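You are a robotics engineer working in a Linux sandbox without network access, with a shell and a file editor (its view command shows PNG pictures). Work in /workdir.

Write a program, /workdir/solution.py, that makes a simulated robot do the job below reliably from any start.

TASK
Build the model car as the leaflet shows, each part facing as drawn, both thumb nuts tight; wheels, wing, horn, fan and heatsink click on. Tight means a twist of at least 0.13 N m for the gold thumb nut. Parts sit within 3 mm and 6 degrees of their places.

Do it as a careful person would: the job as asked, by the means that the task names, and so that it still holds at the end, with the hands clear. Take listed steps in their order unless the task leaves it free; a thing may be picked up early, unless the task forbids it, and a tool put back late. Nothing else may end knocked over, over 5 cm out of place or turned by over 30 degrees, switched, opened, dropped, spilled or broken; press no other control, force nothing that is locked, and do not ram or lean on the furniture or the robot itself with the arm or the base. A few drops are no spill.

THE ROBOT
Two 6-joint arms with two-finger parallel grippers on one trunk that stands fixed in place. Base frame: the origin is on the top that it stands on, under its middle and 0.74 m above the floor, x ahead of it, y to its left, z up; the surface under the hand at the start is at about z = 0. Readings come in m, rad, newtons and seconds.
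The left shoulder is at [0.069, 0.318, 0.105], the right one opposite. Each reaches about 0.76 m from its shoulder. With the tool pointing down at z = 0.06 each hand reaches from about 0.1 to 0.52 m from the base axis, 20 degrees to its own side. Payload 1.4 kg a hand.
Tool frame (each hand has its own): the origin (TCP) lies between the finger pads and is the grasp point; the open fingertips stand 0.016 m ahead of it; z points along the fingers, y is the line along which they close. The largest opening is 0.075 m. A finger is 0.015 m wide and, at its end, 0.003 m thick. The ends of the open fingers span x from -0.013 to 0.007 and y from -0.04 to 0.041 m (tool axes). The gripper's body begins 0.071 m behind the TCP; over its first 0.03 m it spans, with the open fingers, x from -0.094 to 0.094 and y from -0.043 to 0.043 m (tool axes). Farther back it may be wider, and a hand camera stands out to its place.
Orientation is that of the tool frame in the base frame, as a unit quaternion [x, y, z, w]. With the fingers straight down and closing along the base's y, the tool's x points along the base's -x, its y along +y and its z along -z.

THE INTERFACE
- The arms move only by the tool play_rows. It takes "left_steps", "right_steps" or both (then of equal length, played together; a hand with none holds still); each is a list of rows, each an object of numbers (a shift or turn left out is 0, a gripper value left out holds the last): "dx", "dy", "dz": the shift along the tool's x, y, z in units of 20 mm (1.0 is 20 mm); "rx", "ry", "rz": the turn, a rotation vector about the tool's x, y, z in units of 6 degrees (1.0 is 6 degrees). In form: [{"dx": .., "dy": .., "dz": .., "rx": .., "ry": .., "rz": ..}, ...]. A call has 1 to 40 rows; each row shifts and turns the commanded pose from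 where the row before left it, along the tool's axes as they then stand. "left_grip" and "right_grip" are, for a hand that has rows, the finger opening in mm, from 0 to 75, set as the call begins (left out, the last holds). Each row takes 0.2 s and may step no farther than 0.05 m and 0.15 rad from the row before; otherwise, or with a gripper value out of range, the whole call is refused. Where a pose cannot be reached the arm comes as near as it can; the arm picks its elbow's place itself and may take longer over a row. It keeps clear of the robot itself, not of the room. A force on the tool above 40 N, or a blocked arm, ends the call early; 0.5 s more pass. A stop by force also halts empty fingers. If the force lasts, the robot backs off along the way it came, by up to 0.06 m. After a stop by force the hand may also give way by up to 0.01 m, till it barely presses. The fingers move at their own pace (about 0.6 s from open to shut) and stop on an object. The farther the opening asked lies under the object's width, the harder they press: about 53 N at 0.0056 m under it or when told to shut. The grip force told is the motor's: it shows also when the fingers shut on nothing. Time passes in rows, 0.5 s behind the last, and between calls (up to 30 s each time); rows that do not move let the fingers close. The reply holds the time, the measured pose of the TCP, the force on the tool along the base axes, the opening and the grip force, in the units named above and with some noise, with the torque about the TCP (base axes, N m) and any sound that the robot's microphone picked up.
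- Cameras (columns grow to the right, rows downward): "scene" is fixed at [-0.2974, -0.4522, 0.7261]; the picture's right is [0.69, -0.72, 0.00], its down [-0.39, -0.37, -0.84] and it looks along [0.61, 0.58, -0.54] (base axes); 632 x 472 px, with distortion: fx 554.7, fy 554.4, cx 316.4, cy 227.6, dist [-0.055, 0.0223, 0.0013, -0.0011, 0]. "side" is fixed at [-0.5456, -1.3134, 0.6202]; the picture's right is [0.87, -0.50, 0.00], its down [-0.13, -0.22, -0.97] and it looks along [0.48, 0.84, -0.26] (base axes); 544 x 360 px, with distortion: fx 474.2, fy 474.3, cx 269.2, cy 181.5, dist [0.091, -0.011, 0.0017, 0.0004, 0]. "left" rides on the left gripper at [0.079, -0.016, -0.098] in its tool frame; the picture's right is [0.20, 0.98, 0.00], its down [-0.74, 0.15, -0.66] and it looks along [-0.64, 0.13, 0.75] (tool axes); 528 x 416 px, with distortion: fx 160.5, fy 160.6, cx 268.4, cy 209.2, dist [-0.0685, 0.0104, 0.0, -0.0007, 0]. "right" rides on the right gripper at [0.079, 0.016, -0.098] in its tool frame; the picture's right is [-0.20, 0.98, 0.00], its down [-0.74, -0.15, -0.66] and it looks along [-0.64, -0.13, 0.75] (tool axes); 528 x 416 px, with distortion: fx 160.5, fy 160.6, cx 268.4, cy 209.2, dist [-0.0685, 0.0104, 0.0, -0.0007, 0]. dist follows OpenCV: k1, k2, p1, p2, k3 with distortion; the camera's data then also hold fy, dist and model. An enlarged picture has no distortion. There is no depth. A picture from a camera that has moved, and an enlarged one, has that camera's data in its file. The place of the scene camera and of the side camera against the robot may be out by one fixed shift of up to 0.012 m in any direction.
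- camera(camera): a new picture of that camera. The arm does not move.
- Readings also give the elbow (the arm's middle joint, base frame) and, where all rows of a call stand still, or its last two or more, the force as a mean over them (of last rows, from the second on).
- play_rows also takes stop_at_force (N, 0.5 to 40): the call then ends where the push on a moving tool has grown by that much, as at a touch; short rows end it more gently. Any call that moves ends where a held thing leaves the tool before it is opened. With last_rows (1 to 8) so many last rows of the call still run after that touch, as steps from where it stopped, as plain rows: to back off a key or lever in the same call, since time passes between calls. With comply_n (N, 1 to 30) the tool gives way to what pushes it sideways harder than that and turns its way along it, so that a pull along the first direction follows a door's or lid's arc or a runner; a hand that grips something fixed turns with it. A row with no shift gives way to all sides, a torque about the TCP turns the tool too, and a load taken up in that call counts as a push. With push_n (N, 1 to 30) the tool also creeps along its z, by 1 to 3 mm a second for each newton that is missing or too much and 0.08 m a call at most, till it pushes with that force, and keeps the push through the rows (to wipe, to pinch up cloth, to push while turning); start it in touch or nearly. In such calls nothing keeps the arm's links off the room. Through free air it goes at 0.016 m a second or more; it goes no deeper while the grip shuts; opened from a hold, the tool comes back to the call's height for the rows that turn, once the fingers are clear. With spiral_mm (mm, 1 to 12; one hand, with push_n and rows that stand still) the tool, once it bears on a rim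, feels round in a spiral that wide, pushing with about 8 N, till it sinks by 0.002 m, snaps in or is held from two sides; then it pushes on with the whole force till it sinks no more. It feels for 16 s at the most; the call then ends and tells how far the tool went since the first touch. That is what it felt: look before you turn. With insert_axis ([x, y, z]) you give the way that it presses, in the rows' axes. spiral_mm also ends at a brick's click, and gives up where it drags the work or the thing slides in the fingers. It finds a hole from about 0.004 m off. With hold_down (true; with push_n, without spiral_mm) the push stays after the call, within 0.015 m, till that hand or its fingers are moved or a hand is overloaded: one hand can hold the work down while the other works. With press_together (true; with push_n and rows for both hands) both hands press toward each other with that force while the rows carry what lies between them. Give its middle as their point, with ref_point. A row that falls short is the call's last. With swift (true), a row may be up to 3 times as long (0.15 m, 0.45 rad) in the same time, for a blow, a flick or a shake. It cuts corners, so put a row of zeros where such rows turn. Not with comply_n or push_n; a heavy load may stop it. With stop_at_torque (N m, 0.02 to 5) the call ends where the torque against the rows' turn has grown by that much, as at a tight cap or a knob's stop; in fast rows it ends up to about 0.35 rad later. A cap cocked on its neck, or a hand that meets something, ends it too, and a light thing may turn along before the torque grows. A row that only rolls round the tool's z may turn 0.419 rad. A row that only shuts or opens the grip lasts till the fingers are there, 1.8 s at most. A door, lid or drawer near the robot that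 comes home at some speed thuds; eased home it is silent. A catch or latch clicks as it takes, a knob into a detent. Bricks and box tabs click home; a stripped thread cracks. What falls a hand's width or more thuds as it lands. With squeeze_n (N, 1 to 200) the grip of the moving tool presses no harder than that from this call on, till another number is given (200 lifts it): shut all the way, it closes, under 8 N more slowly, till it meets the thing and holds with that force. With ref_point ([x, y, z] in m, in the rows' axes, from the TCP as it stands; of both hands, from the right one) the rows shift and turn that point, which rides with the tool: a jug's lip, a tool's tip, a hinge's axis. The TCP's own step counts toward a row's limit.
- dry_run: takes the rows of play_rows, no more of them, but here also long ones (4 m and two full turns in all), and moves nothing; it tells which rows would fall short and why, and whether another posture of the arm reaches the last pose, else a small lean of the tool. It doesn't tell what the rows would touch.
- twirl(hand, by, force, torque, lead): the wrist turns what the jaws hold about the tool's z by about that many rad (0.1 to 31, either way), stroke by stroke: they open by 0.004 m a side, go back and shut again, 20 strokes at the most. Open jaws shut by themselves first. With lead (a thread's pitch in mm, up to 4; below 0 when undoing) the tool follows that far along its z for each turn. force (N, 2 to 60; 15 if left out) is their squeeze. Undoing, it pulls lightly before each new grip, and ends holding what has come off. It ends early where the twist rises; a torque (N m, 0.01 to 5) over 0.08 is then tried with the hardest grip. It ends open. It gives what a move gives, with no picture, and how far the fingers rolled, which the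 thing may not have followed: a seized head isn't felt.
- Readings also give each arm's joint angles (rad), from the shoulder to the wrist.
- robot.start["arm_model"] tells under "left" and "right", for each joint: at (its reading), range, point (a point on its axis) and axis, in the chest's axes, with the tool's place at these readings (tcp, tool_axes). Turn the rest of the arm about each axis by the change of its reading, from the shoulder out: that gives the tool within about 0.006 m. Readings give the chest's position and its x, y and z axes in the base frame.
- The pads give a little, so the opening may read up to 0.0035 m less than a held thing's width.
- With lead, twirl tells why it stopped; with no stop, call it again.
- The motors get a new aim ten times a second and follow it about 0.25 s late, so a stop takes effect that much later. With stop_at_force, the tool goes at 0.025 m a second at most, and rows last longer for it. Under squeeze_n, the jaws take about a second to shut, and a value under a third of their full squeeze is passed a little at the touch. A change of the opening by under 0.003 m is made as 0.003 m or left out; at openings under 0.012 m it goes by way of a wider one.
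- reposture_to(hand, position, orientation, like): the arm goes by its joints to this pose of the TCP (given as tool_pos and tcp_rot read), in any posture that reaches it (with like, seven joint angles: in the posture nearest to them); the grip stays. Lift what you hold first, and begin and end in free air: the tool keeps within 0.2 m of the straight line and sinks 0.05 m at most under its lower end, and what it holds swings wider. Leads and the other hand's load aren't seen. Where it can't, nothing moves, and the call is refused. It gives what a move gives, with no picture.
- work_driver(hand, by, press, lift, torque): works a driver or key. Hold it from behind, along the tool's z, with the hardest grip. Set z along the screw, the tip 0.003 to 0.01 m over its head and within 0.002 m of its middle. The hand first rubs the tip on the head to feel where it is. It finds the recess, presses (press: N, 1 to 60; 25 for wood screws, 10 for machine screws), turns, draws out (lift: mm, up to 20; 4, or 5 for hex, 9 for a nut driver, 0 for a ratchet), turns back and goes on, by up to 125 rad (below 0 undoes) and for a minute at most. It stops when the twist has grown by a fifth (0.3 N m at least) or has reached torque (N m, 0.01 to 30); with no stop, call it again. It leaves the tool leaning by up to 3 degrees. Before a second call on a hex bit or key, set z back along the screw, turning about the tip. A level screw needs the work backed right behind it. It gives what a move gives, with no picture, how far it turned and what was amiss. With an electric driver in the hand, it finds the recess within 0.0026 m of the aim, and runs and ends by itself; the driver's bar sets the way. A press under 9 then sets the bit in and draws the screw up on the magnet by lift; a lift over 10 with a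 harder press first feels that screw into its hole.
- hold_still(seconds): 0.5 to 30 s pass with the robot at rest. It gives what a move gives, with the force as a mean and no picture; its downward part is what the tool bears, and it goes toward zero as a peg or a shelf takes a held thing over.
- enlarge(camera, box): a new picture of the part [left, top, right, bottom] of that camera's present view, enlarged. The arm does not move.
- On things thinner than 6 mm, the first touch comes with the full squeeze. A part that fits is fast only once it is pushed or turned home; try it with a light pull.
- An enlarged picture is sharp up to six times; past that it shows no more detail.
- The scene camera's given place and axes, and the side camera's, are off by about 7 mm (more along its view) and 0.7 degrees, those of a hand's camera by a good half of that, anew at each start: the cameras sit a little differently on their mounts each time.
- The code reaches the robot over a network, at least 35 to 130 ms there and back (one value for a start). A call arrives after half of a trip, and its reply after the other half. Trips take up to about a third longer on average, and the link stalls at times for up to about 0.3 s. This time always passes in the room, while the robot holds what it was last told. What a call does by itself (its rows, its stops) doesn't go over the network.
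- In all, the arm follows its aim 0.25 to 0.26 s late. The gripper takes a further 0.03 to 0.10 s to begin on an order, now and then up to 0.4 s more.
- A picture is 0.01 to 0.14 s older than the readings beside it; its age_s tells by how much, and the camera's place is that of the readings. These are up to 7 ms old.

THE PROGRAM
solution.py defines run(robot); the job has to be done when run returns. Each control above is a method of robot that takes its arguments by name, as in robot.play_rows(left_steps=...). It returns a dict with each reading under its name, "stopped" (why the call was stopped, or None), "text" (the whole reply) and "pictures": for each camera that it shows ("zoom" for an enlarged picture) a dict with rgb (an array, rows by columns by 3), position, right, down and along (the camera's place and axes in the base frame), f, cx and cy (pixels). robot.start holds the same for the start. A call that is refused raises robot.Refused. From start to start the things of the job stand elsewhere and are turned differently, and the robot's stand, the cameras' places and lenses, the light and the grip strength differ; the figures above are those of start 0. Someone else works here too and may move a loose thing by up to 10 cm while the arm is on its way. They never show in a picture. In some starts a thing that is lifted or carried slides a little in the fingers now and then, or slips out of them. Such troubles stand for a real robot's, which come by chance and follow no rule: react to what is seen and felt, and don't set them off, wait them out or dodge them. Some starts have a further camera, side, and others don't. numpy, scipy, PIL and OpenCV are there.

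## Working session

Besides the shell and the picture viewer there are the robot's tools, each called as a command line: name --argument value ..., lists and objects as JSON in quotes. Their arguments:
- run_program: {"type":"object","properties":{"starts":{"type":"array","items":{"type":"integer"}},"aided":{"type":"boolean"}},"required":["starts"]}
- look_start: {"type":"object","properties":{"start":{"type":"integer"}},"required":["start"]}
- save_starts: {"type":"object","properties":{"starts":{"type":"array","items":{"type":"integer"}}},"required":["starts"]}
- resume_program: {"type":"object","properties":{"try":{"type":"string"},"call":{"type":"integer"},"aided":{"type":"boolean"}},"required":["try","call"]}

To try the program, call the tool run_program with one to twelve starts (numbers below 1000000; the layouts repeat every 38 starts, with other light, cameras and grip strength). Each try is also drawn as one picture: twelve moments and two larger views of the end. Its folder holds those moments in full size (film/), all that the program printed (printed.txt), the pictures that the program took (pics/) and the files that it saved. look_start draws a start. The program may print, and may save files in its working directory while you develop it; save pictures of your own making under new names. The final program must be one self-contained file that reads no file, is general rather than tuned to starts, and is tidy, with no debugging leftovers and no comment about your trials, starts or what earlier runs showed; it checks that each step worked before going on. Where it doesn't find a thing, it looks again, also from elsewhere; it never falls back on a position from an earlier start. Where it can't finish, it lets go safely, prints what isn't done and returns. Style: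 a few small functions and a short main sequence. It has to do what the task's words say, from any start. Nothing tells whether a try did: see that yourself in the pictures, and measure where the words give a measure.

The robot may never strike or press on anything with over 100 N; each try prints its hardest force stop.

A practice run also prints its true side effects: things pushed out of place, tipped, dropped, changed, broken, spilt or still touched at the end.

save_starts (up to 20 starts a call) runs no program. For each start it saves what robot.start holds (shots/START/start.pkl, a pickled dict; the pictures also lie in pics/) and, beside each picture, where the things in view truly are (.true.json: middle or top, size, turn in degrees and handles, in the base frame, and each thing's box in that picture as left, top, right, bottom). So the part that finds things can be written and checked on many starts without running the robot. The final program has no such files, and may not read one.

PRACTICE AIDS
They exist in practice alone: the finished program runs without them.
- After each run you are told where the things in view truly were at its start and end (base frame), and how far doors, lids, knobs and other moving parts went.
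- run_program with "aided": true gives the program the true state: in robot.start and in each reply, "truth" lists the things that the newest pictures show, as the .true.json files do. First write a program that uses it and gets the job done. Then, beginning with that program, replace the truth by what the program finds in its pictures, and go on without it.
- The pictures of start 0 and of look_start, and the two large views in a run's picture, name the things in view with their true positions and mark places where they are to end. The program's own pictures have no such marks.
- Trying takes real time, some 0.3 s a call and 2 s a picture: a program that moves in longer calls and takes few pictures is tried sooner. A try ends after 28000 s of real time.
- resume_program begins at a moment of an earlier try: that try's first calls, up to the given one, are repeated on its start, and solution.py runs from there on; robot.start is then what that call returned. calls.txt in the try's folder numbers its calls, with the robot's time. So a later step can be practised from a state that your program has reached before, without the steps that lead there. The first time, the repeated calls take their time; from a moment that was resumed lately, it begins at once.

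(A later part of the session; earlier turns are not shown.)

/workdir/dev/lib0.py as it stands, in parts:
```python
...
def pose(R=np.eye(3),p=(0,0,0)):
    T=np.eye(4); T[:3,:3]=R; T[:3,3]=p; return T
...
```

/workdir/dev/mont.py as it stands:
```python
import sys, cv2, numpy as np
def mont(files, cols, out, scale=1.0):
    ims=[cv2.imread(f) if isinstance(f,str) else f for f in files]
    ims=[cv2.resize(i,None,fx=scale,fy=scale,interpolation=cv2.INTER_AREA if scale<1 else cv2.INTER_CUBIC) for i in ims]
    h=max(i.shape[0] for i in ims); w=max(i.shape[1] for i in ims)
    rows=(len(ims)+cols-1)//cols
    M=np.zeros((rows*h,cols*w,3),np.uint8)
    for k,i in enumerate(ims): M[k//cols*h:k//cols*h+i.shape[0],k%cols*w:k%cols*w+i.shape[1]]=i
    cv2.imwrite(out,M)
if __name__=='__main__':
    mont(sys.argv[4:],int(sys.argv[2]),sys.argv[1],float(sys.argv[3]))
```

```bash
cd /workdir; cat dev/src/40_vision.py | cut -c1-220; grep -n "^def \|^class " dev/src/10_geometry.py dev/src/20_kinematics.py | cut -c1-140
```

```text
# ---------------------------------------------------------------- pictures

GAMMA = 1.6


def logarithm(tones):
    return np.log(tones ** (1 / GAMMA) + 15)


class Picture:
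    """One picture with its lens and the camera's pose in the world."""

    def __init__(self, data, pose):
        self.pose, self.lens = pose, np.array(data.get("dist", np.zeros(5)), float)
        self.focal = np.array([data["f"], data.get("fy", data["f"])])
        self.centre = np.array([data["cx"], data["cy"]]) - 0.5
        self.rgb, self.size, self.blurred = data["rgb"], np.array(data["rgb"].shape[1::-1]), (None, None)

    def pixels(self, points):
        local = (points - self.pose[:3, 3]) @ self.pose[:3, :3]
        flat = local[..., :2] / np.maximum(local[..., 2:], 1)
        if self.lens.any():
            (k1, k2, p1, p2, _), r2 = self.lens, (flat ** 2).sum(-1, keepdims=True)
            flat = flat * (1 + k1 * r2 + k2 * r2 ** 2 + 2 * (flat @ [p2, p1])[..., None]) + r2 * [p2, p1]
        return np.clip(flat * self.focal + self.centre, -1e4, 1e4)

    def rays(self, pixels):
        matrix = np.r_[np.c_[np.diag(self.focal), self.centre], [[0, 0, 1]]]
        flat = cv2.undistortPointsIter(np.reshape(pixels, (-1, 1, 2)).astype(float), matrix, self.lens, None, None,
                                       (cv2.TERM_CRITERIA_COUNT, 20, 0))[:, 0]
        return np.c_[flat, np.ones(len(flat))] @ self.pose[:3, :3].T

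    def on_level(self, pixels, height):
        rays = self.rays(pixels)
        return self.pose[:3, 3] + rays * (height - self.pose[2, 3]) / np.minimum(rays[:, 2:], -1e-3)

    def inside(self, pixels, border=2):
        return ((pixels > border) & (pixels < self.size - 1 - border)).all(-1)

    def tones(self, blur=0.6):
        if self.blurred[0] != blur:
            self.blurred = blur, cv2.GaussianBlur(self.rgb.astype(np.float32) ** GAMMA, (0, 0), blur)
        return self.blurred[1]


def sample(image, pixels):
    pixels = pixels.astype(np.float32)
    return cv2.remap(image, pixels[..., 0], pixels[..., 1], cv2.INTER_LINEAR, borderMode=cv2.BORDER_REPLICATE)


def edge_points(body, eye, spacing):
    """Points and tangents, in the body's frame, along the edges that face the eye; and how far a fillet sets each back."""
    ends, insets = [], []
    for solid in body.solids:
        facing = (solid.normals @ eye > solid.levels)[solid.sides]
        brink = facing[:, 0] != facing[:, 1]
        shown = np.where(solid.smooth, brink, facing.any(1))
        ends.append(solid.ends[shown])
        insets.append(np.zeros((shown.sum(), 3)))
        if solid.fillet:
            corner = solid.normals[solid.sides[shown]].sum(1)
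            aside = np.cross(*(ends[-1] - eye).swapaxes(0, 1))
            out = np.where(brink[shown, None], aside * (aside * corner).sum(1, keepdims=True), corner)
            insets[-1] = solid.fillet * (unit(out) - 2 * corner / (corner ** 2).sum(1, keepdims=True))
    ends, insets = np.concatenate(ends), np.concatenate(insets)
    spans = ends[:, 1] - ends[:, 0]
    marks = np.r_[0, np.cumsum(norm(spans, axis=1) / norm(ends.mean(1) - eye, axis=1))]
    places = np.arange(spacing / 2, marks[-1], spacing)
    k = np.searchsorted(marks, places) - 1
    return ends[k, 0] + spans[k] * ((places - marks[k]) / np.diff(marks)[k])[:, None], unit(spans[k]), insets[k]


class Outline:
    """The edges that a thing at some pose should show in a picture, and the change of colour across each."""

    def __init__(self, picture, body, pose, others=(), spacing=4.0):
        eye = picture.pose[:3, 3]
        local, tangents, insets = edge_points(body, carry(inv(pose), [eye])[0], spacing / picture.focal[0])
        keep = picture.inside(picture.pixels(carry(pose, local)), 4)
        local, tangents, insets = local[keep], tangents[keep] @ pose[:3, :3].T, insets[keep]
        rays = carry(pose, local) - eye
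        aside = unit(np.cross(rays, tangents)) * norm(rays, axis=1)[:, None] / picture.focal[0]
        scene = [(body, pose), *others]
        reach, paints, normals = (np.split(part, 3) for part in cast(scene, eye, np.r_[rays, rays + aside, rays - aside]))
        change = contrast(paints[1], paints[2])
        alike = ((normals[1] * normals[2]).sum(1) > 0.8) & (paints[1] == paints[2])
        keep = (reach[0] > 1 - 0.4 / norm(rays, axis=1)) & ~alike
        keep &= (np.minimum(reach[1], reach[2]) > 1 - 12 / norm(rays, axis=1)) & (paints[1] != "skip") & (paints[2] != "skip")
        self.picture, self.local, self.change = picture, (local + insets)[keep], change[keep]
        points, plain = carry(pose, self.local), ~self.change.any(1)
        self.pixels, self.counts = picture.pixels(points), np.where(plain, min(1, 0.6 * (~plain).sum() / (plain.sum() + 1) + 0.1), 1)
        along = unit(picture.pixels(points + 0.1 * tangents[keep]) - self.pixels)[:, ::-1] * (1, -1)
        self.normals = along * np.sign(((picture.pixels(points + aside[keep]) - self.pixels) * along).sum(1))[:, None]

    def offsets(self, pose):
        """How far each edge lies from its first place, across itself, with the thing at that pose."""
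        return ((self.picture.pixels(carry(pose, self.local)) - self.pixels) * self.normals).sum(-1)

    def peaks(self, pitch, half=9):
        """Where across each edge, in steps of so many pixels, the picture has one like it, and how clearly."""
        places = np.arange(-half - 1, half + 2) * pitch
        lines = self.pixels[:, None] + self.normals[:, None] * places[:, None]
        tones, side = self.picture.tones(0.6 * pitch), self.normals[:, None, ::-1] * (pitch, -pitch)
        tones = sum(sample(tones, lines + k * side) for k in (-1, 0, 1)) / 3
        slope = logarithm(tones[:, 2:]) - logarithm(tones[:, :-2])
        strength, steep = self.strength(slope) * self.picture.inside(lines[:, 1:-1], 1), norm(tones[:, 2:] - tones[:, :-2], axis=2)
        before, here, after = steep[:, :-2], steep[:, 1:-1], steep[:, 2:]
        top = (here > before) & (here >= after)
        nudge = np.where(top, (after - before) / (2 * (2 * here - before - after) + 1e-9), 0)
        return places[2:-2] + nudge * pitch, top * clearness(strength[:, 1:-1])

    def strength(self, slope):
        expected = np.maximum(np.einsum("nsc,nc->ns", slope, self.change), 0)
        return np.where(self.change.any(1)[:, None], expected, 0.6 * norm(slope, axis=2))


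def clearness(strength):
    return strength ** 2 / (strength ** 2 + 0.15 ** 2)


def contrast(paints, other_paints):
    """The direction in which the colour changes between paints; zero where it can't be told."""
    names, index = np.unique(np.r_[paints, other_paints], return_inverse=True)
    first, second = np.split(np.log(np.array([PAINTS[name] for name in names], float).reshape(-1, 3) + 15)[index], 2)
    light = (first - second).mean(1, keepdims=True)
    change = np.nan_to_num(first - second - np.clip(light, -0.5, 0.5))
    return unit(change) * (norm(change, axis=1, keepdims=True) > 0.2)


def fit(picture, body, pose, prior, others=(), pitches=(2, 1), spacing=4.0):
    """Moves a thing till its edges match the picture. Gives its pose, what the picture tells about each
    small motion in its own frame, and the share of edges that were found."""
    guess, trust, told, share = pose, inv(prior), np.zeros((6, 6)), 0.0
    probes = np.diag([0.1] * 3 + [0.001] * 3)
    for pitch in pitches:
        outline = Outline(picture, body, pose, others, spacing * max(1, pitch / 2))
        if len(outline.local) < 12:
            return guess, np.zeros((6, 6)), 0.0
        places, weights = outline.peaks(pitch)
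        slopes = (outline.offsets(pose @ motion(probes)) / probes.diagonal()[:, None]).T
        noise = max(1, outline.counts.sum() / 25) * (0.5 * pitch) ** 2
        for width in pitch * np.array([4, 3, 3, 2, 2, 1.5, 1.5, 1, 1, 0.8, 0.8]):
            misses = places - outline.offsets(pose)[:, None]
            votes = weights * np.exp(-0.5 * (misses / width) ** 2)
            votes *= outline.counts[:, None] / (votes.sum(1, keepdims=True) + 0.15)
            told = slopes.T @ (slopes * votes.sum(1, keepdims=True)) / noise
            pull = slopes.T @ (votes * misses).sum(1) / noise - trust @ step_of(inv(guess) @ pose)
            pose = pose @ motion(np.linalg.solve(told + trust, pull))
        share = np.average((weights * (np.abs(misses) < 1.2 * pitch)).max(1), weights=outline.counts)
    return pose, told, share


def search(picture, body, poses, radius, others=()):
    """Slides a thing level, by up to that radius, from each of these poses to where its edges match best."""
    eye, middle = picture.pose[:3, 3], body.middle
    scale = picture.focal[0] / ((carry(poses[0], [middle])[0] - eye) @ picture.pose[:3, 2])
    pitch = max(1.0, scale * max(radius / 12, np.median(body.high - body.low) / 25))
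    tones = cv2.resize(logarithm(picture.tones(0.7 * pitch)), None, fx=1 / pitch, fy=1 / pitch, interpolation=cv2.INTER_AREA)
    slopes = np.pad(np.gradient(2 * tones, axis=(1, 0)), ((0, 0), (16, 16), (16, 16), (0, 0)))
    half = min(14, int(radius * scale / pitch) + 1)
    steps = np.array(list(itertools.product(range(-half, half + 1), repeat=2)))
    found = []
    for pose in poses:
        outline = Outline(picture, body, pose, others, 2.5 * pitch)
        if len(outline.local) >= 12:
            u, v = ((outline.pixels[:, None] + 0.5) // pitch + steps + 16).astype(int).transpose(2, 0, 1)
            slope = slopes[0, v, u] * outline.normals[:, :1, None] + slopes[1, v, u] * outline.normals[:, 1:, None]
            scores = np.average(clearness(outline.strength(slope)), 0, outline.counts)
            point = carry(pose, [middle])
            there = picture.on_level(picture.pixels(point) + pitch * steps[scores.argmax()], point[0, 2])
            found.append((scores.max(), shift(*(there - point)[0]) @ pose))
    return sorted(found, key=lambda entry: -entry[0])


dev/src/10_geometry.py:12:class Trouble(Exception):
dev/src/10_geometry.py:16:class Impasse(Trouble):
dev/src/10_geometry.py:22:def shift(x=0.0, y=0.0, z=0.0):
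dev/src/10_geometry.py:28:def turn(axis, angle):
dev/src/10_geometry.py:36:def motion(step):
dev/src/10_geometry.py:44:def step_of(pose):
dev/src/10_geometry.py:49:def gap(a, b):
dev/src/10_geometry.py:55:def carry(pose, points):
dev/src/10_geometry.py:59:def unit(v):
dev/src/10_geometry.py:63:def spread(*sigmas):
dev/src/10_geometry.py:68:def adjoint(pose):
dev/src/10_geometry.py:78:class Solid:
dev/src/10_geometry.py:98:def prism(outline, z0, z1, paint, top=None, round_=False):
dev/src/10_geometry.py:103:def along_x(outline, x0, x1, paint):
dev/src/10_geometry.py:107:def oblong(x, y, length, width):
dev/src/10_geometry.py:111:def box(x, y, length, width, z0, z1, paint):
dev/src/10_geometry.py:115:def rod(x, y, radius, z0, z1, paint, top_radius=None):
dev/src/10_geometry.py:121:def hole(x, y, radius, z, paint="any"):
dev/src/10_geometry.py:125:def rim(x, y, length, width, profile, paint):
dev/src/10_geometry.py:131:def filleted(radius, solids):
dev/src/10_geometry.py:135:def moved(pose, solids):
dev/src/10_geometry.py:139:def across(y, z, solids):
dev/src/10_geometry.py:144:def mirrored(solids):
dev/src/10_geometry.py:148:class Body:
dev/src/10_geometry.py:165:def cast(scene, eye, rays):
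dev/src/10_geometry.py:185:def clearance(scene, centres, radii, enough=20.0):
dev/src/10_geometry.py:202:def outside(points, low, high):
dev/src/20_kinematics.py:9:def links(q):
dev/src/20_kinematics.py:18:def solve(tool):
```

```bash
cd /workdir; for s in 114 127 133; do echo "=== $s"; grep -n "CMP\|TROUBLE\|GIVEUP\|FITTED\|plan \|look motor\|suspect.*motor" runs/045_start$s/log.txt | sed 's/  */ /g; s/\[ /[/g; s/ t[0-9]* c[0-9]*\]/]/' | cut -c1-170 | grep -i "motor\|FITTED" | head -24; done
```

```text
=== 114
23:[55] suspect yellow [-252.61 -189.32 8. ] [('receiver', 0.01), ('motor', 0.15), ('thumb nut', 0.04)] [-210.83 -181.9 0.33 0. -0.09 3.9 ]
24:[56] suspect yellow [-214.31 58.21 8. ] [('receiver', 0.65), ('motor', 0.12), ('thumb nut', 0.21)] [-213.68 55.9 0.78 0.29 -0.21 48.88]
26:[58] suspect dark [-204.64 -175.37 8. ] [('servo', 0.0), ('motor', 0.28), ('fan', 0.0)] [-211.38 -188.64 2.99 0.18 0.1 -8.14]
27:[59] suspect dark [-186.41 -198.95 8. ] [('servo', 0.0), ('motor', 0.14), ('fan', 0.02)] [-210.87 -187.22 0.26 0.02 0.02 -15.51]
28:[60] suspect dark [-80.99 -65.54 8. ] [('servo', 0.0), ('motor', 0.0), ('fan', 0.0)] 
29:[61] suspect grey [-202.19 -184.75 8. ] [('motor', 0.55), ('bumper', 0.05)] [-211.97 -192.11 1.4 0.01 0.13 -12.98]
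327:[452] CMP motor [1.5 0.39 1.41] 0.13
388:[496] FITTED servo
427:[563] FITTED receiver
450:[598] FITTED speed controller
452:[598] plan motor left total 3.45 seat way [0. 0. 40.] width 52.5 tilt 24.0 awk 1.91 0.33 1.22
453:[603] look motor [0.19 0.18 0.17] [1.63 -1.05 1.74 -0.66 0.02 -0.62] at [-210.62 -193.5 1.74 -0.66 0.1 -13.6 ]
454:[603] TROUBLE the motor is not where it was
455:[607] suspect yellow [-238.75 -198.35 8. ] [('motor', 0.16)] [-190.27 -201.12 1.63 -0.06 -0.07 135.38]
456:[608] suspect yellow [-210.18 -173.94 8. ] [('motor', 0.11)] [-211.12 -177.07 3. 0.14 -0.06 8.68]
457:[609] suspect dark [-205.86 -175.54 8. ] [('motor', 0.25)] [-210.61 -193.29 0.94 0.2 0.06 -12.04]
458:[610] suspect dark [-149.06 -126.1 8. ] [('motor', 0.19)] [-117.03 -149.53 -1.08 -0.19 0.14 172.75]
459:[611] suspect dark [-30.45 -125.69 8. ] [('motor', 0.11)] [-9.92 -113.19 2.01 0.08 -0.07 -146.11]
460:[612] suspect grey [-225.64 -176.9 8. ] [('motor', 0.08)] [-208.75 -173.86 0.84 0.01 0.1 24.99]
461:[613] suspect grey [-38.78 -126.38 8. ] [('motor', 0.12)] [-9.64 -112.28 2.07 -0.16 -0.09 -140.49]
463:[617] suspect yellow [-271.71 -203.82 8. ] [('motor', 0.37)] [-211.49 -190.96 2.24 -0.03 -0.03 -12.8 ]
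464:[618] suspect dark [-64.75 -93.82 8. ] [('motor', 0.01)] [-81.88 -121.82 -0.68 0.07 0.11 -161.48]
465:[619] suspect dark [-107.89 -130.57 8. ] [('motor', 0.0)] 
466:[620] suspect dark [-202.25 -186.79 8. ] [('motor', 0.3)] [-211.66 -190.58 1.93 -0.15 0.11 -10.85]
=== 127
22:[54] suspect yellow [-197.17 -242.43 8. ] [('receiver', 0.0), ('motor', 0.0), ('thumb nut', 0.0)] [-183.42 -263.98 -0.04 0.01 0.13 165.56]
23:[55] suspect yellow [-204.24 -268.15 8. ] [('receiver', 0.0), ('motor', 0.0), ('thumb nut', 0.0)] [-152.68 -274.85 0.62 0.11 0.14 165.54]
24:[56] suspect yellow [-212.94 -370.27 8. ] [('receiver', 0.09), ('motor', 0.45), ('thumb nut', 0.18)] [-193.41 -365.06 -0.71 -0.08 0.32 -20.89]
67:[119] CMP motor [-0.59 0.36 -0.67] 0.95
112:[190] FITTED servo
162:[257] FITTED receiver
184:[290] FITTED speed controller
186:[290] plan motor left total 3.46 seat way [0. 0. 40.] width 52.5 tilt 24.0 awk 1.91 0.33 1.22
187:[295] look motor [0.26 0.25 0.25] [4.11 0.47 1.37 -0.5 -0.11 0.06] at [-189.41 -366.08 1.37 -0.52 -0.01 -20.83]
188:[295] TROUBLE the motor is not where it was
189:[299] suspect yellow [-218.52 -353.11 8. ] [('motor', 0.53), ('thumb nut', 0.09)] [-190.85 -366.2 2.32 0.02 -0.16 -20.04]
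192:[299] plan motor left total 3.46 seat way [0. 0. 40.] width 52.5 tilt 24.0 awk 1.91 0.33 1.22
193:[304] look motor [0.24 0.24 0.28] [1.5 1.15 1.55 0.02 -0.11 -0.48] at [-189.04 -365.63 1.55 -0. -0.12 -20.52]
194:[304] TROUBLE the motor is not where it was
195:[308] suspect yellow [-229.49 -362.85 8. ] [('motor', 0.5), ('thumb nut', 0.04)] [-191.27 -364.76 2.47 -0.2 -0.1 -20.68]
198:[308] plan motor left total 3.46 seat way [0. 0. 40.] width 52.5 tilt 24.0 awk 1.91 0.33 1.22
199:[313] look motor [0.2 0.19 0.21] [1.71 -0.31 1.48 -0.04 -0.11 -0.13] at [-189.78 -365.65 1.48 -0.06 -0.1 -20.81]
200:[313] TROUBLE the motor is not where it was
201:[317] suspect yellow [-223.24 -362.73 8. ] [('motor', 0.42), ('thumb nut', 0.08)] [-189.96 -365.33 1.8 -0.17 -0.13 -20.58]
205:[318] plan motor left total 3.46 seat way [0. 0. 40.] width 52.5 tilt 24.0 awk 1.91 0.33 1.22
206:[323] look motor [0.25 0.24 0.24] [0.09 -1.18 1.59 -0.45 -0.08 -0.72] at [-190.29 -366.47 1.59 -0.46 0. -21.3 ]
207:[323] TROUBLE the motor is not where it was
208:[327] suspect yellow [-230.06 -357.97 8. ] [('motor', 0.17), ('thumb nut', 0.08)] [-189.29 -359.59 1.27 0.09 -0.07 -11.23]
209:[328] suspect dark [-202.12 -112.87 8. ] [('motor', 0.03)] [-217.19 -112.01 -0.64 0.14 0.18 -81.11]
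=== 133
25:[57] suspect dark [-222.77 -285.14 8. ] [('servo', 0.0), ('motor', 0.0), ('fan', 0.0)] 
26:[58] suspect dark [-48.62 -107.63 8. ] [('servo', 0.0), ('motor', 0.31), ('fan', 0.05)] [-36.9 -108.23 0.77 0.14 0.03 100.58]
27:[59] suspect dark [-37.96 -161.71 8. ] [('servo', 0.0), ('motor', 0.22), ('fan', 0.03)] [-5.76 -177.03 2.04 -0. 0.04 178.75]
28:[60] suspect grey [-220.2 -284.83 8. ] [('motor', 0.0), ('bumper', 0.0)] [-232.07 -311.5 -0.89 -0.02 0.02 -129.13]
29:[61] suspect grey [-40.66 -155.74 8. ] [('motor', 0.26), ('bumper', 0.23)] [-26.6 -169.21 0.62 0.1 0.02 -125.9 ]
34:[70] suspect yellow [-84.59 44.07 8. ] [('receiver', 0.08), ('motor', 0.03), ('thumb nut', 0.58)] [-82.66 43.03 -0.33 0.22 -0.26 3.59]
35:[71] suspect yellow [-36.47 117.08 8. ] [('receiver', 0.0), ('motor', 0.06), ('thumb nut', 0.0)] [-30.33 168.69 2.02 0.03 -0.1 87.23]
36:[72] suspect yellow [-24.95 158.5 8. ] [('receiver', 0.03), ('motor', 0.12), ('thumb nut', 0.03)] [-12.97 163.28 0.05 0.04 -0. 93.13]
37:[73] suspect yellow [-6.9 175.63 8. ] [('receiver', 0.06), ('motor', 0.14), ('thumb nut', 0.0)] [-3.3 171.26 1.93 0.13 0.04 120.89]
38:[74] suspect dark [-244.62 113.69 8. ] [('servo', 0.0), ('motor', 0.04), ('fan', 0.02)] [-237.06 97.08 -1.22 0.01 0.07 33.74]
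39:[75] suspect dark [-15.02 169.59 8. ] [('servo', 0.0), ('motor', 0.15), ('fan', 0.18)] [-30.4 144.02 2.64 -0.07 0.07 35.81]
40:[76] suspect dark [-37.24 286.51 8. ] [('servo', 0.0), ('motor', 0.0), ('fan', 0.0)] 
41:[77] suspect grey [-85.85 65.28 8. ] [('motor', 0.07), ('bumper', 0.02)] [-50.68 86.65 -0.81 -0.01 -0.05 12.26]
42:[78] suspect grey [-21.2 170.39 8. ] [('motor', 0.12), ('bumper', 0.1)] [-26.3 166.18 -0.38 0.07 -0.06 97.79]
46:[84] suspect yellow [-40.87 122.51 8. ] [('receiver', 0.02), ('motor', 0.0), ('thumb nut', 0.0)] [-38.95 98.97 -1.27 -0.03 -0.1 36.38]
47:[85] suspect yellow [-18.22 167.24 8. ] [('receiver', 0.11), ('motor', 0.15), ('thumb nut', 0.32)] [17.13 155.33 2.78 -0.04 -0. -8.72]
48:[86] suspect dark [-29.97 155.96 8. ] [('motor', 0.07), ('fan', 0.04)] [-19.11 115.79 -0.75 -0.08 0.11 18.29]
49:[87] suspect dark [-34.24 414.75 8. ] [('motor', 0.04), ('fan', 0.0)] [-56.07 361.35 2.64 0.11 0.24 -83.32]
50:[88] suspect grey [-85.61 71.88 8. ] [('motor', 0.0), ('bumper', 0.0)] 
51:[89] suspect grey [-35.31 159.89 8. ] [('motor', 0.11), ('bumper', 0.11)] [-15.27 139.13 0.62 -0.09 -0.02 76.6 ]
52:[90] suspect grey [-21.76 425.75 8. ] [('motor', 0.03), ('bumper', 0.21)] [-41.96 367.79 -0.05 0.18 0.24 -80.01]
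58:[98] suspect yellow [-37.7 122.03 8. ] [('receiver', 0.01), ('motor', 0.19)] [-19.37 121.32 1.37 -0.23 -0.35 151.53]
59:[99] suspect yellow [-17.75 167.07 8. ] [('receiver', 0.05), ('motor', 0.16)] [-4.86 173.54 1.02 0.08 -0.15 128.2 ]
60:[100] suspect yellow [162.74 227.64 8. ] [('receiver', 0.11), ('motor', 0.1)] [195.81 231.71 3.57 0.05 0.06 -10.15]
```

```bash
cd /workdir; cat dev/mv; a=$(ls runs/045_start114/v*look_motor*.jpg | head -1); b=$(ls runs/045_start127/v*look_motor*.jpg | head -2); c=$(ls runs/045_start133/v*look_motor*.jpg | head -1); d=$(ls runs/045_start128/v*look_motor*.jpg | head -1); e=$(ls runs/045_start122/v*look_motor*.jpg | head -1); python3 dev/mont.py /tmp/a.png 3 0.9 $a $b $c $d $e; echo $a $b $c $d $e
```

```text
#!/bin/bash
# mv run cols scale n n n ... : montage of numbered pictures
d=$(ls -d /workdir/runs/*$1* | tail -1); c=$2; s=$3; shift 3; f=""
for n in "$@"; do f="$f $(ls $d/v$(printf %03d $n)_*.jpg)"; done
python3 /workdir/dev/mont.py /tmp/a.png $c $s $f
runs/045_start114/v351_look_motor.jpg runs/045_start127/v092_look_motor.jpg runs/045_start127/v095_look_motor.jpg runs/045_start133/v275_look_motor.jpg runs/045_start128/v196_look_motor.jpg runs/045_start122/v205_look_motor.jpg
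```

View /tmp/a.png

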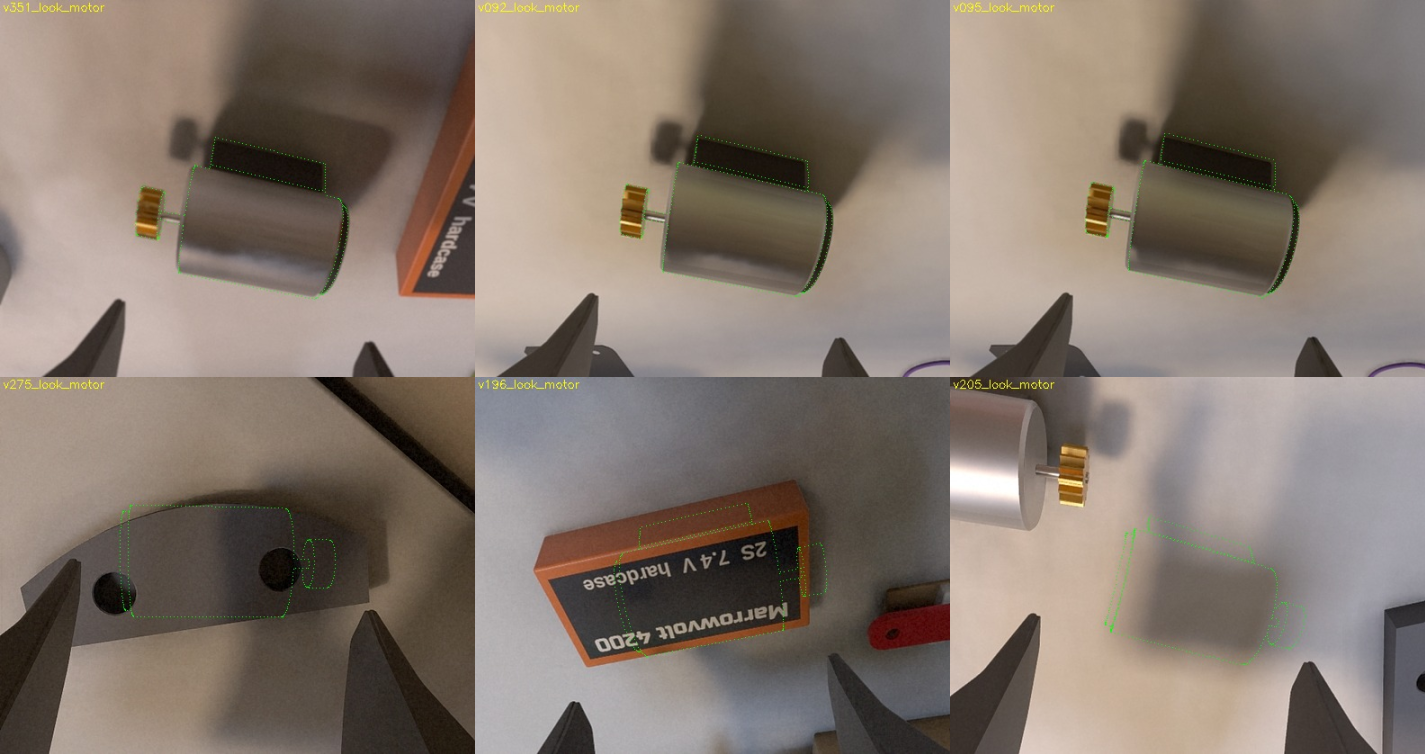

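```bash
cd /workdir; n=$(grep -v "suspect\|\] view \|sight \|direct \|CMP\|in hand\|look " runs/045_start115/log.txt | grep -n "FITTED battery" | cut -d: -f1); F=$n N=42 W=170 dev/lg 045_start115
```

```text
[317] FITTED battery
[317] plan fan left total 5.51 seat way [0. 0. 40.] width 28.0 tilt 24.0 awk 1.91 0.98 2.62
[331] gripped 26.6 of 28.0 opening 52.0 near [0. 0. 11.43] [-1.35 -0.26 -1.57]
[336] slid? 0.48 0.52 [-0.33 0.09 0.46 0.11 -0.31 -0.08]
[339] slid? 0.45 0.48 [0.59 -0.01 -0.87 0.05 0.37 -0.13]
[340] aligned [0.07 0.1 5.02 -0.11 0.13 0.16]
[343] entering [-0.29 -0.33 2.31 -0.01 0.11 -0.35]
[345] bore 5 moved [-0.68 0.17 -0.82] 0.22 F [-1.3, 0.6, 3.5]
[347] slid? 0.41 0.38 [1.07 0.09 -4.53 -0.11 5.86 0.08]
[347] pushed [-0.89 -0.5 1.35 0.18 0.09 0.01]
[348] bore 7 moved [-0.84 0.23 -2.24] 0.41 F [0.8, 0.7, 5.6]
[349] bore 13 moved [-1.35 0.19 -3.13] 0.4 F [2.7, -4.0, 14.6]
[350] bore 17 moved [-1.96 0.39 -3.99] 0.57 F [0.3, -2.1, 17.9]
[351] bore 21 moved [-2.95 1.41 -5.14] 0.85 F [-0.6, 0.0, 20.3]
[352] bore 25 moved [-4.46 2.83 -7.68] 1.44 F [-0.9, 0.2, 23.8]
[358] INSPECT fan [0.53 0.51 0.51 0.52] 0.54 [-0.84 -0.23 1.03 -0.02 -0.21 0.09]
[359] touch left [31. -42. 65.1] 15.0
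[366] bore 7 moved [-1.74 -0.7 -1.54] 0.44 F [2.0, -0.5, 8.3]
[367] bore 13 moved [-2.71 -0.51 -3.1 ] 0.73 F [1.6, -2.0, 14.7]
[368] bore 17 moved [-3.61 -0.69 -3.98] 0.75 F [1.6, -1.8, 17.6]
[369] bore 21 moved [-4.55 0.01 -5.88] 1.04 F [0.7, -1.0, 22.0]
[370] bore 25 moved [-5.7 0.74 -7.33] 1.25 F [1.2, -0.8, 25.6]
[375] INSPECT fan [0.4 0.39 0.4 0.39] 0.38 [-0.32 0.02 0.51 0.22 -0.58 -1.44]
[375] touch left [31. -42. 65.1] 15.0
[383] bore 7 moved [-1.69 0.46 -2.42] 0.43 F [-1.5, 2.2, 6.0]
[384] bore 13 moved [-3.04 0.48 -4.12] 0.84 F [-1.9, 3.3, 12.3]
[385] bore 17 moved [-4.16 -0.66 -4.88] 1.57 F [0.6, -0.7, 17.3]
[386] bore 21 moved [-5.13 0.32 -6.53] 1.65 F [0.4, -0.6, 20.9]
[391] INSPECT fan [0.38 0.38 0.39 0.41] 0.41 [-0.36 0.08 0.55 0.51 -0.62 -0.6 ]
[391] touch left [31. -42. 65.1] 15.0
[399] bore 7 moved [-2.48 -0.49 -2.05] 0.9 F [2.0, -1.9, 7.7]
[400] bore 13 moved [-3.26 0.07 -3.74] 1.03 F [1.4, -1.7, 13.3]
[401] bore 17 moved [-3.65 0.09 -4.83] 1.16 F [2.5, -3.7, 19.3]
[402] bore 21 moved [-5.42 0.98 -7.09] 1.2 F [0.9, -1.4, 21.8]
[407] INSPECT fan [0.41 0.4 0.41 0.38] 0.38 [-0.42 0.01 0.43 0.43 -0.52 -0.93]
[407] touch left [31. -42. 65.1] 15.0
[414] bore 7 moved [-2.1 -0.45 -1.76] 0.63 F [-1.8, 3.7, 5.0]
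[415] bore 13 moved [-2.56 -0.59 -2.79] 0.93 F [-0.5, -0.1, 11.1]
[416] bore 17 moved [-3.43 -0.42 -3.88] 1.42 F [-0.7, 2.0, 14.9]
[417] bore 21 moved [-4.4 0.06 -5.89] 1.72 F [0.6, -2.3, 21.3]
[418] bore 25 moved [-6.02 -0.09 -7.22] 2.25 F [-1.5, 2.5, 24.9]
[423] INSPECT fan [0.42 0.41 0.42 0.4 ] 0.39 [-0.2 -0.29 1.02 0.26 -0.7 -1.6 ]
```

```bash
cd /workdir; grep -h "bore" runs/045_start115/log.txt | awk '{print $5}' | sort -n | uniq -c | tr '\n' ' '; echo; for d in runs/04[25]_*; do echo "$d: $(awk '/plan fan/{f=1} /FITTED fan/{f=0} f' $d/log.txt | grep "bore\|snap" | sed 's/.*bore \([0-9]*\).*/\1/; s/.*snap.*/SNAP/' | tr '\n' ' ' | cut -c1-60) | horn $(awk '/plan horn/{f=1} /FITTED horn/{f=0} f' $d/log.txt | grep "bore\|snap" | sed 's/.*bore \([0-9]*\).*/\1/; s/.*snap.*/SNAP/' | tr '\n' ' ' | cut -c1-40) | hs $(awk '/plan heatsink/{f=1} /FITTED heatsink/{f=0} f' $d/log.txt | grep "bore\|snap" | sed 's/.*bore \([0-9]*\).*/\1/; s/.*snap.*/SNAP/' | tr '\n' ' ' | cut -c1-40)"; done 2>/dev/null| grep -v ":  | horn  | hs $"; f=$(ls runs/045_start115/v*seated_fan*.jpg | head -3); python3 dev/mont.py /tmp/a.png 3 0.9 $f
```

```text
      6 5      16 7      16 13      16 17      16 21      11 25 
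runs/042_start79: 5 7 13 SNAP 17  | horn 5 7 SNAP 13  | hs 5 7 13 SNAP 17 7 13 SNAP 17 
runs/042_start97: 5 7 13 SNAP 17  | horn 5 7 13 SNAP 17  | hs 5 7 13 SNAP 17 
runs/045_start115: 5 7 13 17 21 25 7 13 17 21 25 7 13 17 21 7 13 17 21 7 13 17  | horn  | hs 
runs/045_start116: 5 7 13 SNAP 17  | horn 5 7 SNAP 13  | hs 5 5 5 5 5 5 7 13 SNAP 17 5 7 SNAP 13 5 7
runs/045_start118: 5  | horn  | hs 
runs/045_start123: 5 7 13 17 SNAP 21  | horn 5 7 13 17 21 25 29 32  | hs 
runs/045_start128: 5 7 13 17 21 25 7 13 SNAP 17  | horn 5 7 SNAP 13  | hs 5 7 13 17 SNAP 21 
runs/045_start130: 5 7 13 SNAP 17  | horn 5 7 13 SNAP 17  | hs 5 7 13 SNAP 17 
```

View /tmp/a.png

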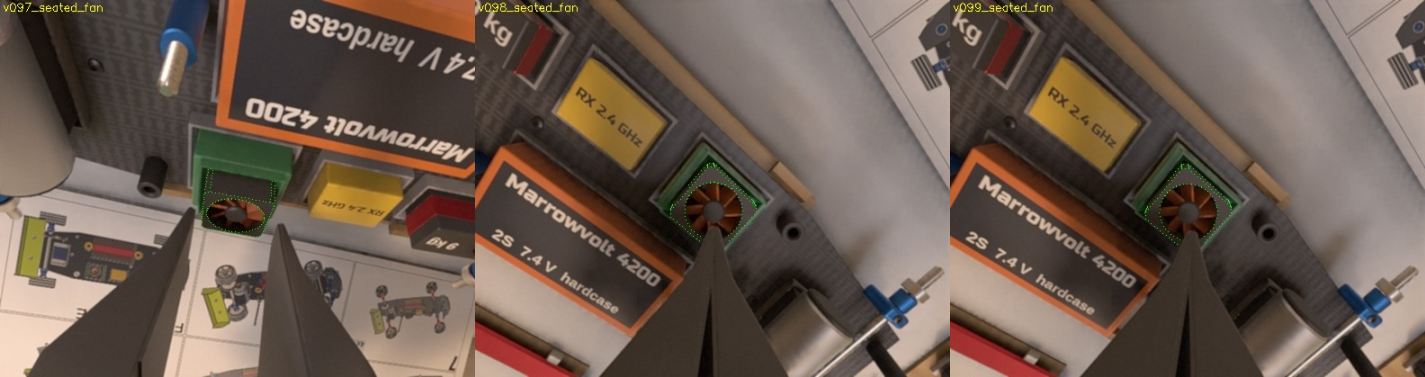

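```bash
cd /workdir; cat > dev/at <<'E'
#!/bin/bash
# at run from to : log lines between these calls
d=$(ls -d /workdir/runs/*$1* | tail -1)
awk -v a=$2 -v b=$3 '{n=substr($1,2)+0} n>=a && n<=b' $d/log.txt | grep -v "${X:-suspect\|\] view \|sight \|direct \|CMP}" | sed 's/  */ /g; s/\[ /[/g; s/ t[0-9]* c[0-9]*\]/]/; s/; the commanded pose.*\] F/ F/' | cut -c1-${W:-140} | head -${N:-50}
E
chmod +x dev/at; dev/at 045_start116 365 412; echo; dev/at 045_start116 915 1075 | head -20; echo; dev/at 045_start130 895 1015
```

```text
[365] entering [-1.24 -0.32 4.69 -0.09 0.34 0.11]
[367] bore 5 moved [-0.09 0.6 -0.51] 0.37 F [-0.3, -0.6, 4.5]
[369] slid? 0.5 0.55 [6.21 0.12 -0.81 0.47 -16.32 -0.08]
[369] in hand 0.5 [0.2 0.04 -0.33 0.29 -0.2 0.31]
[369] pushed [-0.08 1.6 0.81 0.67 -0.11 0.04]
[373] INSPECT motor [0.52 0.52 0.52 0.53] 0.55 [0.05 -0.2 -0.31 0.94 0.07 0.93]
[374] FITTED motor
[374] plan battery left total 3.85 seat way [0. 0. 40.] width 46.0 tilt 12.0 awk 1.7 0.52 1.63
[381] look battery [0.6 0.6 0.57] [-0.36 1.06 -0.51 0.09 0.1 -0.24] at [-250.9 -82.13 -0.51 -0.06 0.16 127.57]
[383] look battery [0.58 0.58 0.54] [0.21 -0.23 -0.23 -0.11 0.04 0.07] at [-250.85 -81.82 -0.74 -0.17 0.06 127.63]
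[387] gripped 45.5 of 46.0 opening 70.0 near [0. 0. 17.14] [0.43 -0.54 -0.36]
[389] in hand 0.79 [0.09 0.04 -0.2 0.02 0.13 -0.18]
[390] NOTE left stopped in row 4 (left hand): the held thing left the tool F [-0.2, -0.5, 0.5]
[390] TROUBLE the battery has slipped out of the fingers
[394] plan battery left total 3.85 seat way [0. 0. 40.] width 46.0 tilt 12.0 awk 1.7 0.52 1.63
[399] look battery [0.17 0.21 0.17] [-1.08 -10.42 1.07 -0.47 -0.01 -0.11] at [-216.75 -76.27 1.07 -0.29 -0.46 111.65]
[399] TROUBLE the battery is not where it was
[403] plan battery left total 3.86 seat way [0. 0. 40.] width 46.0 tilt 12.0 awk 1.7 0.52 1.63
[408] look battery [0.69 0.69 0.64] [1.45 -1.43 1.29 -1.79 0.09 0.63] at [-200.98 -69.66 1.29 -1.28 -1.67 111.62]
[410] look battery [0.69 0.69 0.64] [-0.14 -0.27 -0.3 -0.27 -0.03 0.07] at [-200.67 -69.69 1.01 -1.43 -1.96 111.68]
[412] gripped 45.6 of 46.0 opening 70.0 near [0. 0. 17.14] [0.08 0.32 -2.48]

[915] stroke 8 False [0.02] 20.7
[923] INSPECT thumb nut [0.57 0.59 0.55] 0.62 [-0.4 0.11 0.31 -0.08 0.32 0.32]
[925] stroke 9 False [0.22] 21.1
[931] INSPECT thumb nut [0.62 0.61 0.63] 0.64 [-0.34 0.31 0.22 0.34 0.35 -0.49]
[933] NOTE right stopped in row 31 (right hand): the held thing left the tool F [-2.9, -2.1, -0.8]
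[933] stroke 10 False [0.] 0.0
[940] INSPECT thumb nut [0.6 0.61 0.61] 0.63 [-0.45 0.38 0.17 0.41 0.41 -0. ]
[946] stroke 11 True [0.14 0.13 0.23 0.37 0.24] 20.4
[951] FITTED thumb nut
[951] plan wing right total 6.79 seat way [0. 0. 40.] width 2.2 tilt 12.0 awk 5.41 0.87 0.52
[956] look wing [0.64 0.64 0.62] [0.26 0.42 -0.23 -0.12 -0.01 0.24] at [-134.96 -391.79 -0.23 0. -0.19 169.97]
[958] look wing [0.64 0.64 0.6 ] [-0.36 -0.08 0.17 -0.04 0.19 0.14] at [-134.59 -391.78 -0.07 -0.29 -0.22 170.11]
[962] gripped 1.6 of 2.2 opening 26.2 near [0. 0. 20.] [-0.3 -1.26 2.16]
[964] in hand 0.65 [0.43 0.07 -0.76 0.32 0.09 0.05]
[967] slid? 0.58 0.59 [-0.43 0. 0.64 -0.12 0.27 -0.05]
[967] in hand 0.58 [-0.35 0.04 0.43 -0.03 0.34 -0.01]
[969] slid? 0.58 0.59 [-0. -0.05 0.1 -0.05 -0.11 -0.03]
[969] in hand 0.58 [-0.08 -0.05 0.15 -0.05 -0.03 -0.06]
[978] aligned [-0.05 -0.62 9.52 -0.04 0.03 -0.05]
[980] entering [0.3 -0.68 6.53 -0.15 0.01 -0.05]

[898] INSPECT thumb nut [0.6 0.6 0.6] 0.59 [-0.73 0.15 0.58 -0.36 0.44 -0.63]
[900] stroke 8 False [0.08] 21.1
[907] INSPECT thumb nut [0.61 0.62 0.63] 0.61 [-0.17 -0. 0.59 -0.36 0.19 -0.19]
[909] stroke 9 False [0.1] 20.8
[915] INSPECT thumb nut [0.62 0.61 0.62] 0.61 [-0.11 0.17 0.23 -0.41 0.18 0.13]
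[917] NOTE left stopped in row 20 (left hand): the held thing left the tool F [-3.5, 1.4, -1.3]
[917] stroke 10 False [0.] 0.0
[923] INSPECT thumb nut [0.62 0.6 0.6 ] 0.61 [-0.5 0.13 -0.31 -0.43 0.31 0.4 ]
[928] stroke 11 True [0.3 0.21 0.13 0.3 ] 20.8
[933] FITTED thumb nut
[933] plan wing left total 8.22 seat way [0. 0. 40.] width 2.2 tilt 36.0 awk 5.96 1.07 1.19
[938] look wing [0.65 0.66 0.6 ] [-0.37 -1.89 1.03 -0.96 -0.42 0.38] at [-137.02 -320. 1.03 -0.48 -1.04 83.22]
[940] look wing [0.63 0.63 0.55] [-0.04 0.1 -0.54 -0.42 -0.03 0.07] at [-137.12 -320.02 0.48 -0.8 -1.37 83.29]
[942] gripped 1.5 of 2.2 opening 26.2 near [0. 0. 22.86] [0.84 0.35 -0.86]
[944] in hand 0.6 [-0.52 0.02 -0.2 -0.55 -0.98 -0.3 ]
[944] TROUBLE the left arm can't reach that far
[944] TROUBLE the left arm can't reach that far
[948] crept 3 {} moved [1.09 -1.87 -1.65] F [0.4, -1.8, 3.3]
[951] plan wing right total 10.83 seat way [0. 0. 40.] width 2.2 tilt 57.64 awk 4.73 5.77 0.33
[958] look wing [0.49 0.49 0.46] [-0.54 4.63 1.5 0.12 0.09 -0.94] at [-142.79 -320.45 1.5 0.04 0.16 81.75]
[960] look wing [0.5 0.5 0.45] [0.52 -0.03 -0.2 0.04 -0.05 -0.08] at [-142.68 -319.94 1.29 0.11 0.15 81.67]
[965] gripped 1.4 of 2.2 opening 26.2 near [0. 0. 17.14] [0.44 0.36 1.5 ]
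[967] slid? 0.19 0.2 [-2.34 0.3 -3.15 -0.1 -0.4 1.48]
[967] in hand 0.19 [-2.17 0.27 -2. -1.02 -0.04 2.12]
[970] slid? 0.24 0.26 [0.11 0.38 -3.06 -0.23 0.41 2.14]
[970] in hand 0.24 [0.83 0.38 -1.32 -0.75 1.9 2.52]
[973] slid? 0.17 0.23 [1.96 0.43 -2.53 -0.41 1.95 2.46]
[973] in hand 0.17 [1.35 0.44 -1.56 -0.65 2.13 2.41]
[979] aligned [-0.42 -0.02 9.95 -0.23 0.29 -0.05]
[983] entering [-1.02 -0.22 3.92 -0.25 0.41 -0.02]
[985] bore 5 moved [-1.34 -2.23 -3.42] 1.2 F [1.8, 1.0, 3.8]
[987] slid? 0.16 0.19 [-1.25 0.39 -3.12 0.16 -0.22 1.33]
[987] in hand 0.16 [1.31 0.48 -1.57 -0.26 2.32 2.14]
[987] pushed [-0.56 -1.02 2.14 -0.49 -0.28 -0.03]
[991] INSPECT wing [0.61 0.6 0.59 0.58] 0.57 [-0.81 -0.63 2.97 -0.12 0.01 -0.16]
[991] touch left [-28. 25. 61.] 0.0
[1006] TROUBLE the hands can't get at a place to press
[1007] INSPECT wing [0. 0. 0. 0.] 0.0 [-0.81 -0.63 2.97 -0.12 0.01 -0.16]
[1010] INSPECT wing [0.7 0.7 0.7 0.7] 0.68 [-0.02 -1.18 1.92 -1.56 -0.26 0.06]
[1010] touch left [-28. 25. 61.] 0.0
```

```bash
cd /workdir; dev/at 045_start116 1000 1075 | tail -26; echo; X="suspect\|\] view \|sight \|direct \|CMP\|in hand\|slid\|look " dev/at 045_start123 395 450; echo;  dev/at 045_start128 835 880
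```

```text
[1058] TROUBLE no free way for the left arm
[1059] INSPECT aerial [0.05 0.05 0.03 0.05] 0.2 [0.31 -5.35 0.02 1.26 0.15 -0.01]
[1059] TROUBLE no free way for the left arm
[1060] INSPECT aerial [0.04 0.04 0.04 0.05] 0.21 [0.23 -5.4 0. 1.11 0.08 -0. ]
[1060] TROUBLE no free way for the left arm
[1061] INSPECT aerial [0.05 0.04 0.04 0.05] 0.2 [0.23 -5.42 0. 0.98 0.03 0.02]
[1061] TROUBLE no free way for the left arm
[1062] INSPECT aerial [0.04 0.04 0.05 0.03] 0.17 [0.6 -5.21 8.22 2.29 2.21 -0.31]
[1062] TROUBLE no free way for the left arm
[1063] INSPECT aerial [0.04 0.04 0.05 0.04] 0.16 [0.64 -5.22 8.5 2.07 2.25 -0.33]
[1063] TROUBLE no free way for the left arm
[1064] INSPECT aerial [0.04 0.04 0.04 0.04] 0.15 [0.25 -5.35 0. 1.09 0.09 -0. ]
[1064] TROUBLE no free way for the left arm
[1065] INSPECT aerial [0.05 0.04 0.06 0.03] 0.22 [0.22 -5.52 8.02 0.73 0.09 0.05]
[1065] TROUBLE no free way for the left arm
[1066] INSPECT aerial [0.04 0.04 0.08 0.03] 0.24 [0.21 -5.58 8.4 0.54 -0.17 0.1 ]
[1066] TROUBLE no free way for the left arm
[1067] INSPECT aerial [0.05 0.04 0.05 0.04] 0.16 [0.29 -5.27 8.39 1.2 0.31 0. ]
[1067] TROUBLE no free way for the left arm
[1068] INSPECT aerial [0.04 0.04 0.03 0.04] 0.14 [0.29 -5.2 0.02 1.27 0.78 -0.08]
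[1068] TROUBLE no free way for the left arm
[1069] INSPECT aerial [0.04 0.05 0.08 0.04] 0.25 [0.25 -5.57 8.68 0.5 0.02 0.09]
[1069] TROUBLE no free way for the left arm
[1070] INSPECT aerial [0.04 0.05 0.03 0.04] 0.18 [0.44 -4.73 0.02 2.34 1.91 -0.22]
[1070] TROUBLE no free way for the left arm
[1071] INSPECT aerial [0.04 0.04 0.04 0.04] 0.16 [0.34 -4.8 0.01 1.81 0.35 -0.06]

[395] gripped 14.8 of 16.0 opening 40.0 near [0. 0. 14.29] [-0.15 0.11 -1.77]
[401] crept 3 {} moved [-0.2 0.53 -6.37] F [0.6, -2.7, 5.5]
[404] plan horn left total 4.55 seat way [0. 0. 40.] width 16.0 tilt 0.0 awk 1.63 1.42 1.5
[413] gripped 14.8 of 16.0 opening 40.0 near [0. 0. 11.43] [0.9 0.67 -0.82]
[422] aligned [-0.19 -0.35 7.38 -0.06 0.2 -0.21]
[423] entering [0.11 -0.14 4.06 0.07 0.1 0.08]
[425] bore 5 moved [-0.2 0. -1.12] 0.06 F [0.0, 0.2, 3.8]
[427] pushed [-0.28 -0.13 3.18 0.31 -0.4 -0.03]
[428] bore 7 moved [0.8 0.12 -1.01] 0.06 F [-0.4, 0.5, 6.4]
[429] bore 13 moved [1.05 -0.14 -1.99] 0.14 F [2.4, -0.1, 14.2]
[430] bore 17 moved [1.22 -0.13 -2.6 ] 0.16 F [3.3, 0.6, 19.2]
[431] bore 21 moved [1.6 -0.24 -2.89] 0.12 F [0.5, 0.9, 22.3]
[432] bore 25 moved [1.76 -0.51 -3.87] 0.23 F [-2.3, -0.5, 23.6]
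[433] bore 29 moved [1.36 -0.57 -4.86] 0.26 F [-1.8, 0.4, 27.4]
[434] bore 32 moved [0.26 -0.73 -8.03] 0.46 F [-1.3, 0.2, 29.7]
[440] INSPECT horn [0.01 0.01 0.01 0.01] 0.12 [-0.54 3.43 0.57 -1.5 -0.7 0.92]
[444] INSPECT horn [0.01 0.01 0.02 0.01] 0.18 [-2.5 0.28 12.79 2.17 6.12 -2.39]
[444] TROUBLE the horn is not on its seat

[836] INSPECT strap [0.78 0.78 0.79 0.78] 0.75 [-0.11 0.23 0.38 0.21 -0.68 0.06]
[836] FITTED strap
[836] plan thumb nut right total 3.23 seat way [0. 0. 40.] width 22.0 tilt 0.0 awk 0.53 1.6 1.1
[841] look thumb nut [0. 0. -0.03] [2.21 -1.52 0.19 0. 0.01 0.22] at [-245.01 -93.32 0.19 0. 0.01 7.73]
[841] TROUBLE the thumb nut is not where it was
[860] plan thumb nut right total 7.51 seat way [0. 0. 40.] width 22.0 tilt 0.0 awk 0.53 5.87 1.11
[865] look thumb nut [0.56 0.55 0.52] [2.95 4.2 0.68 -0.23 0.32 -0.34] at [121.04 53.54 0.68 -0.2 0.34 -11.16]
[867] look thumb nut [0.45 0.44 0.4 ] [-0.69 -0.3 -2.08 -0.05 0.37 -0.01] at [120.3 53.37 -1.39 -0.21 0.71 -11.17]
[873] gripped 20.4 of 22.0 opening 35.0 near [0. 0. 17.14] [-2.16 -2.61 1.62]
[873] TROUBLE the right arm can't reach that far
[874] NOTE right stopped in row 2 (right hand): the force on the tool changed by as much as was asked F [-4.3, -2.7, -0.5]
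[876] TROUBLE the thumb nut is nowhere to be seen
[876] TROUBLE the thumb nut is nowhere to be seen
[876] GIVEUP thumb nut
[878] END 10 ['thumb nut']
```

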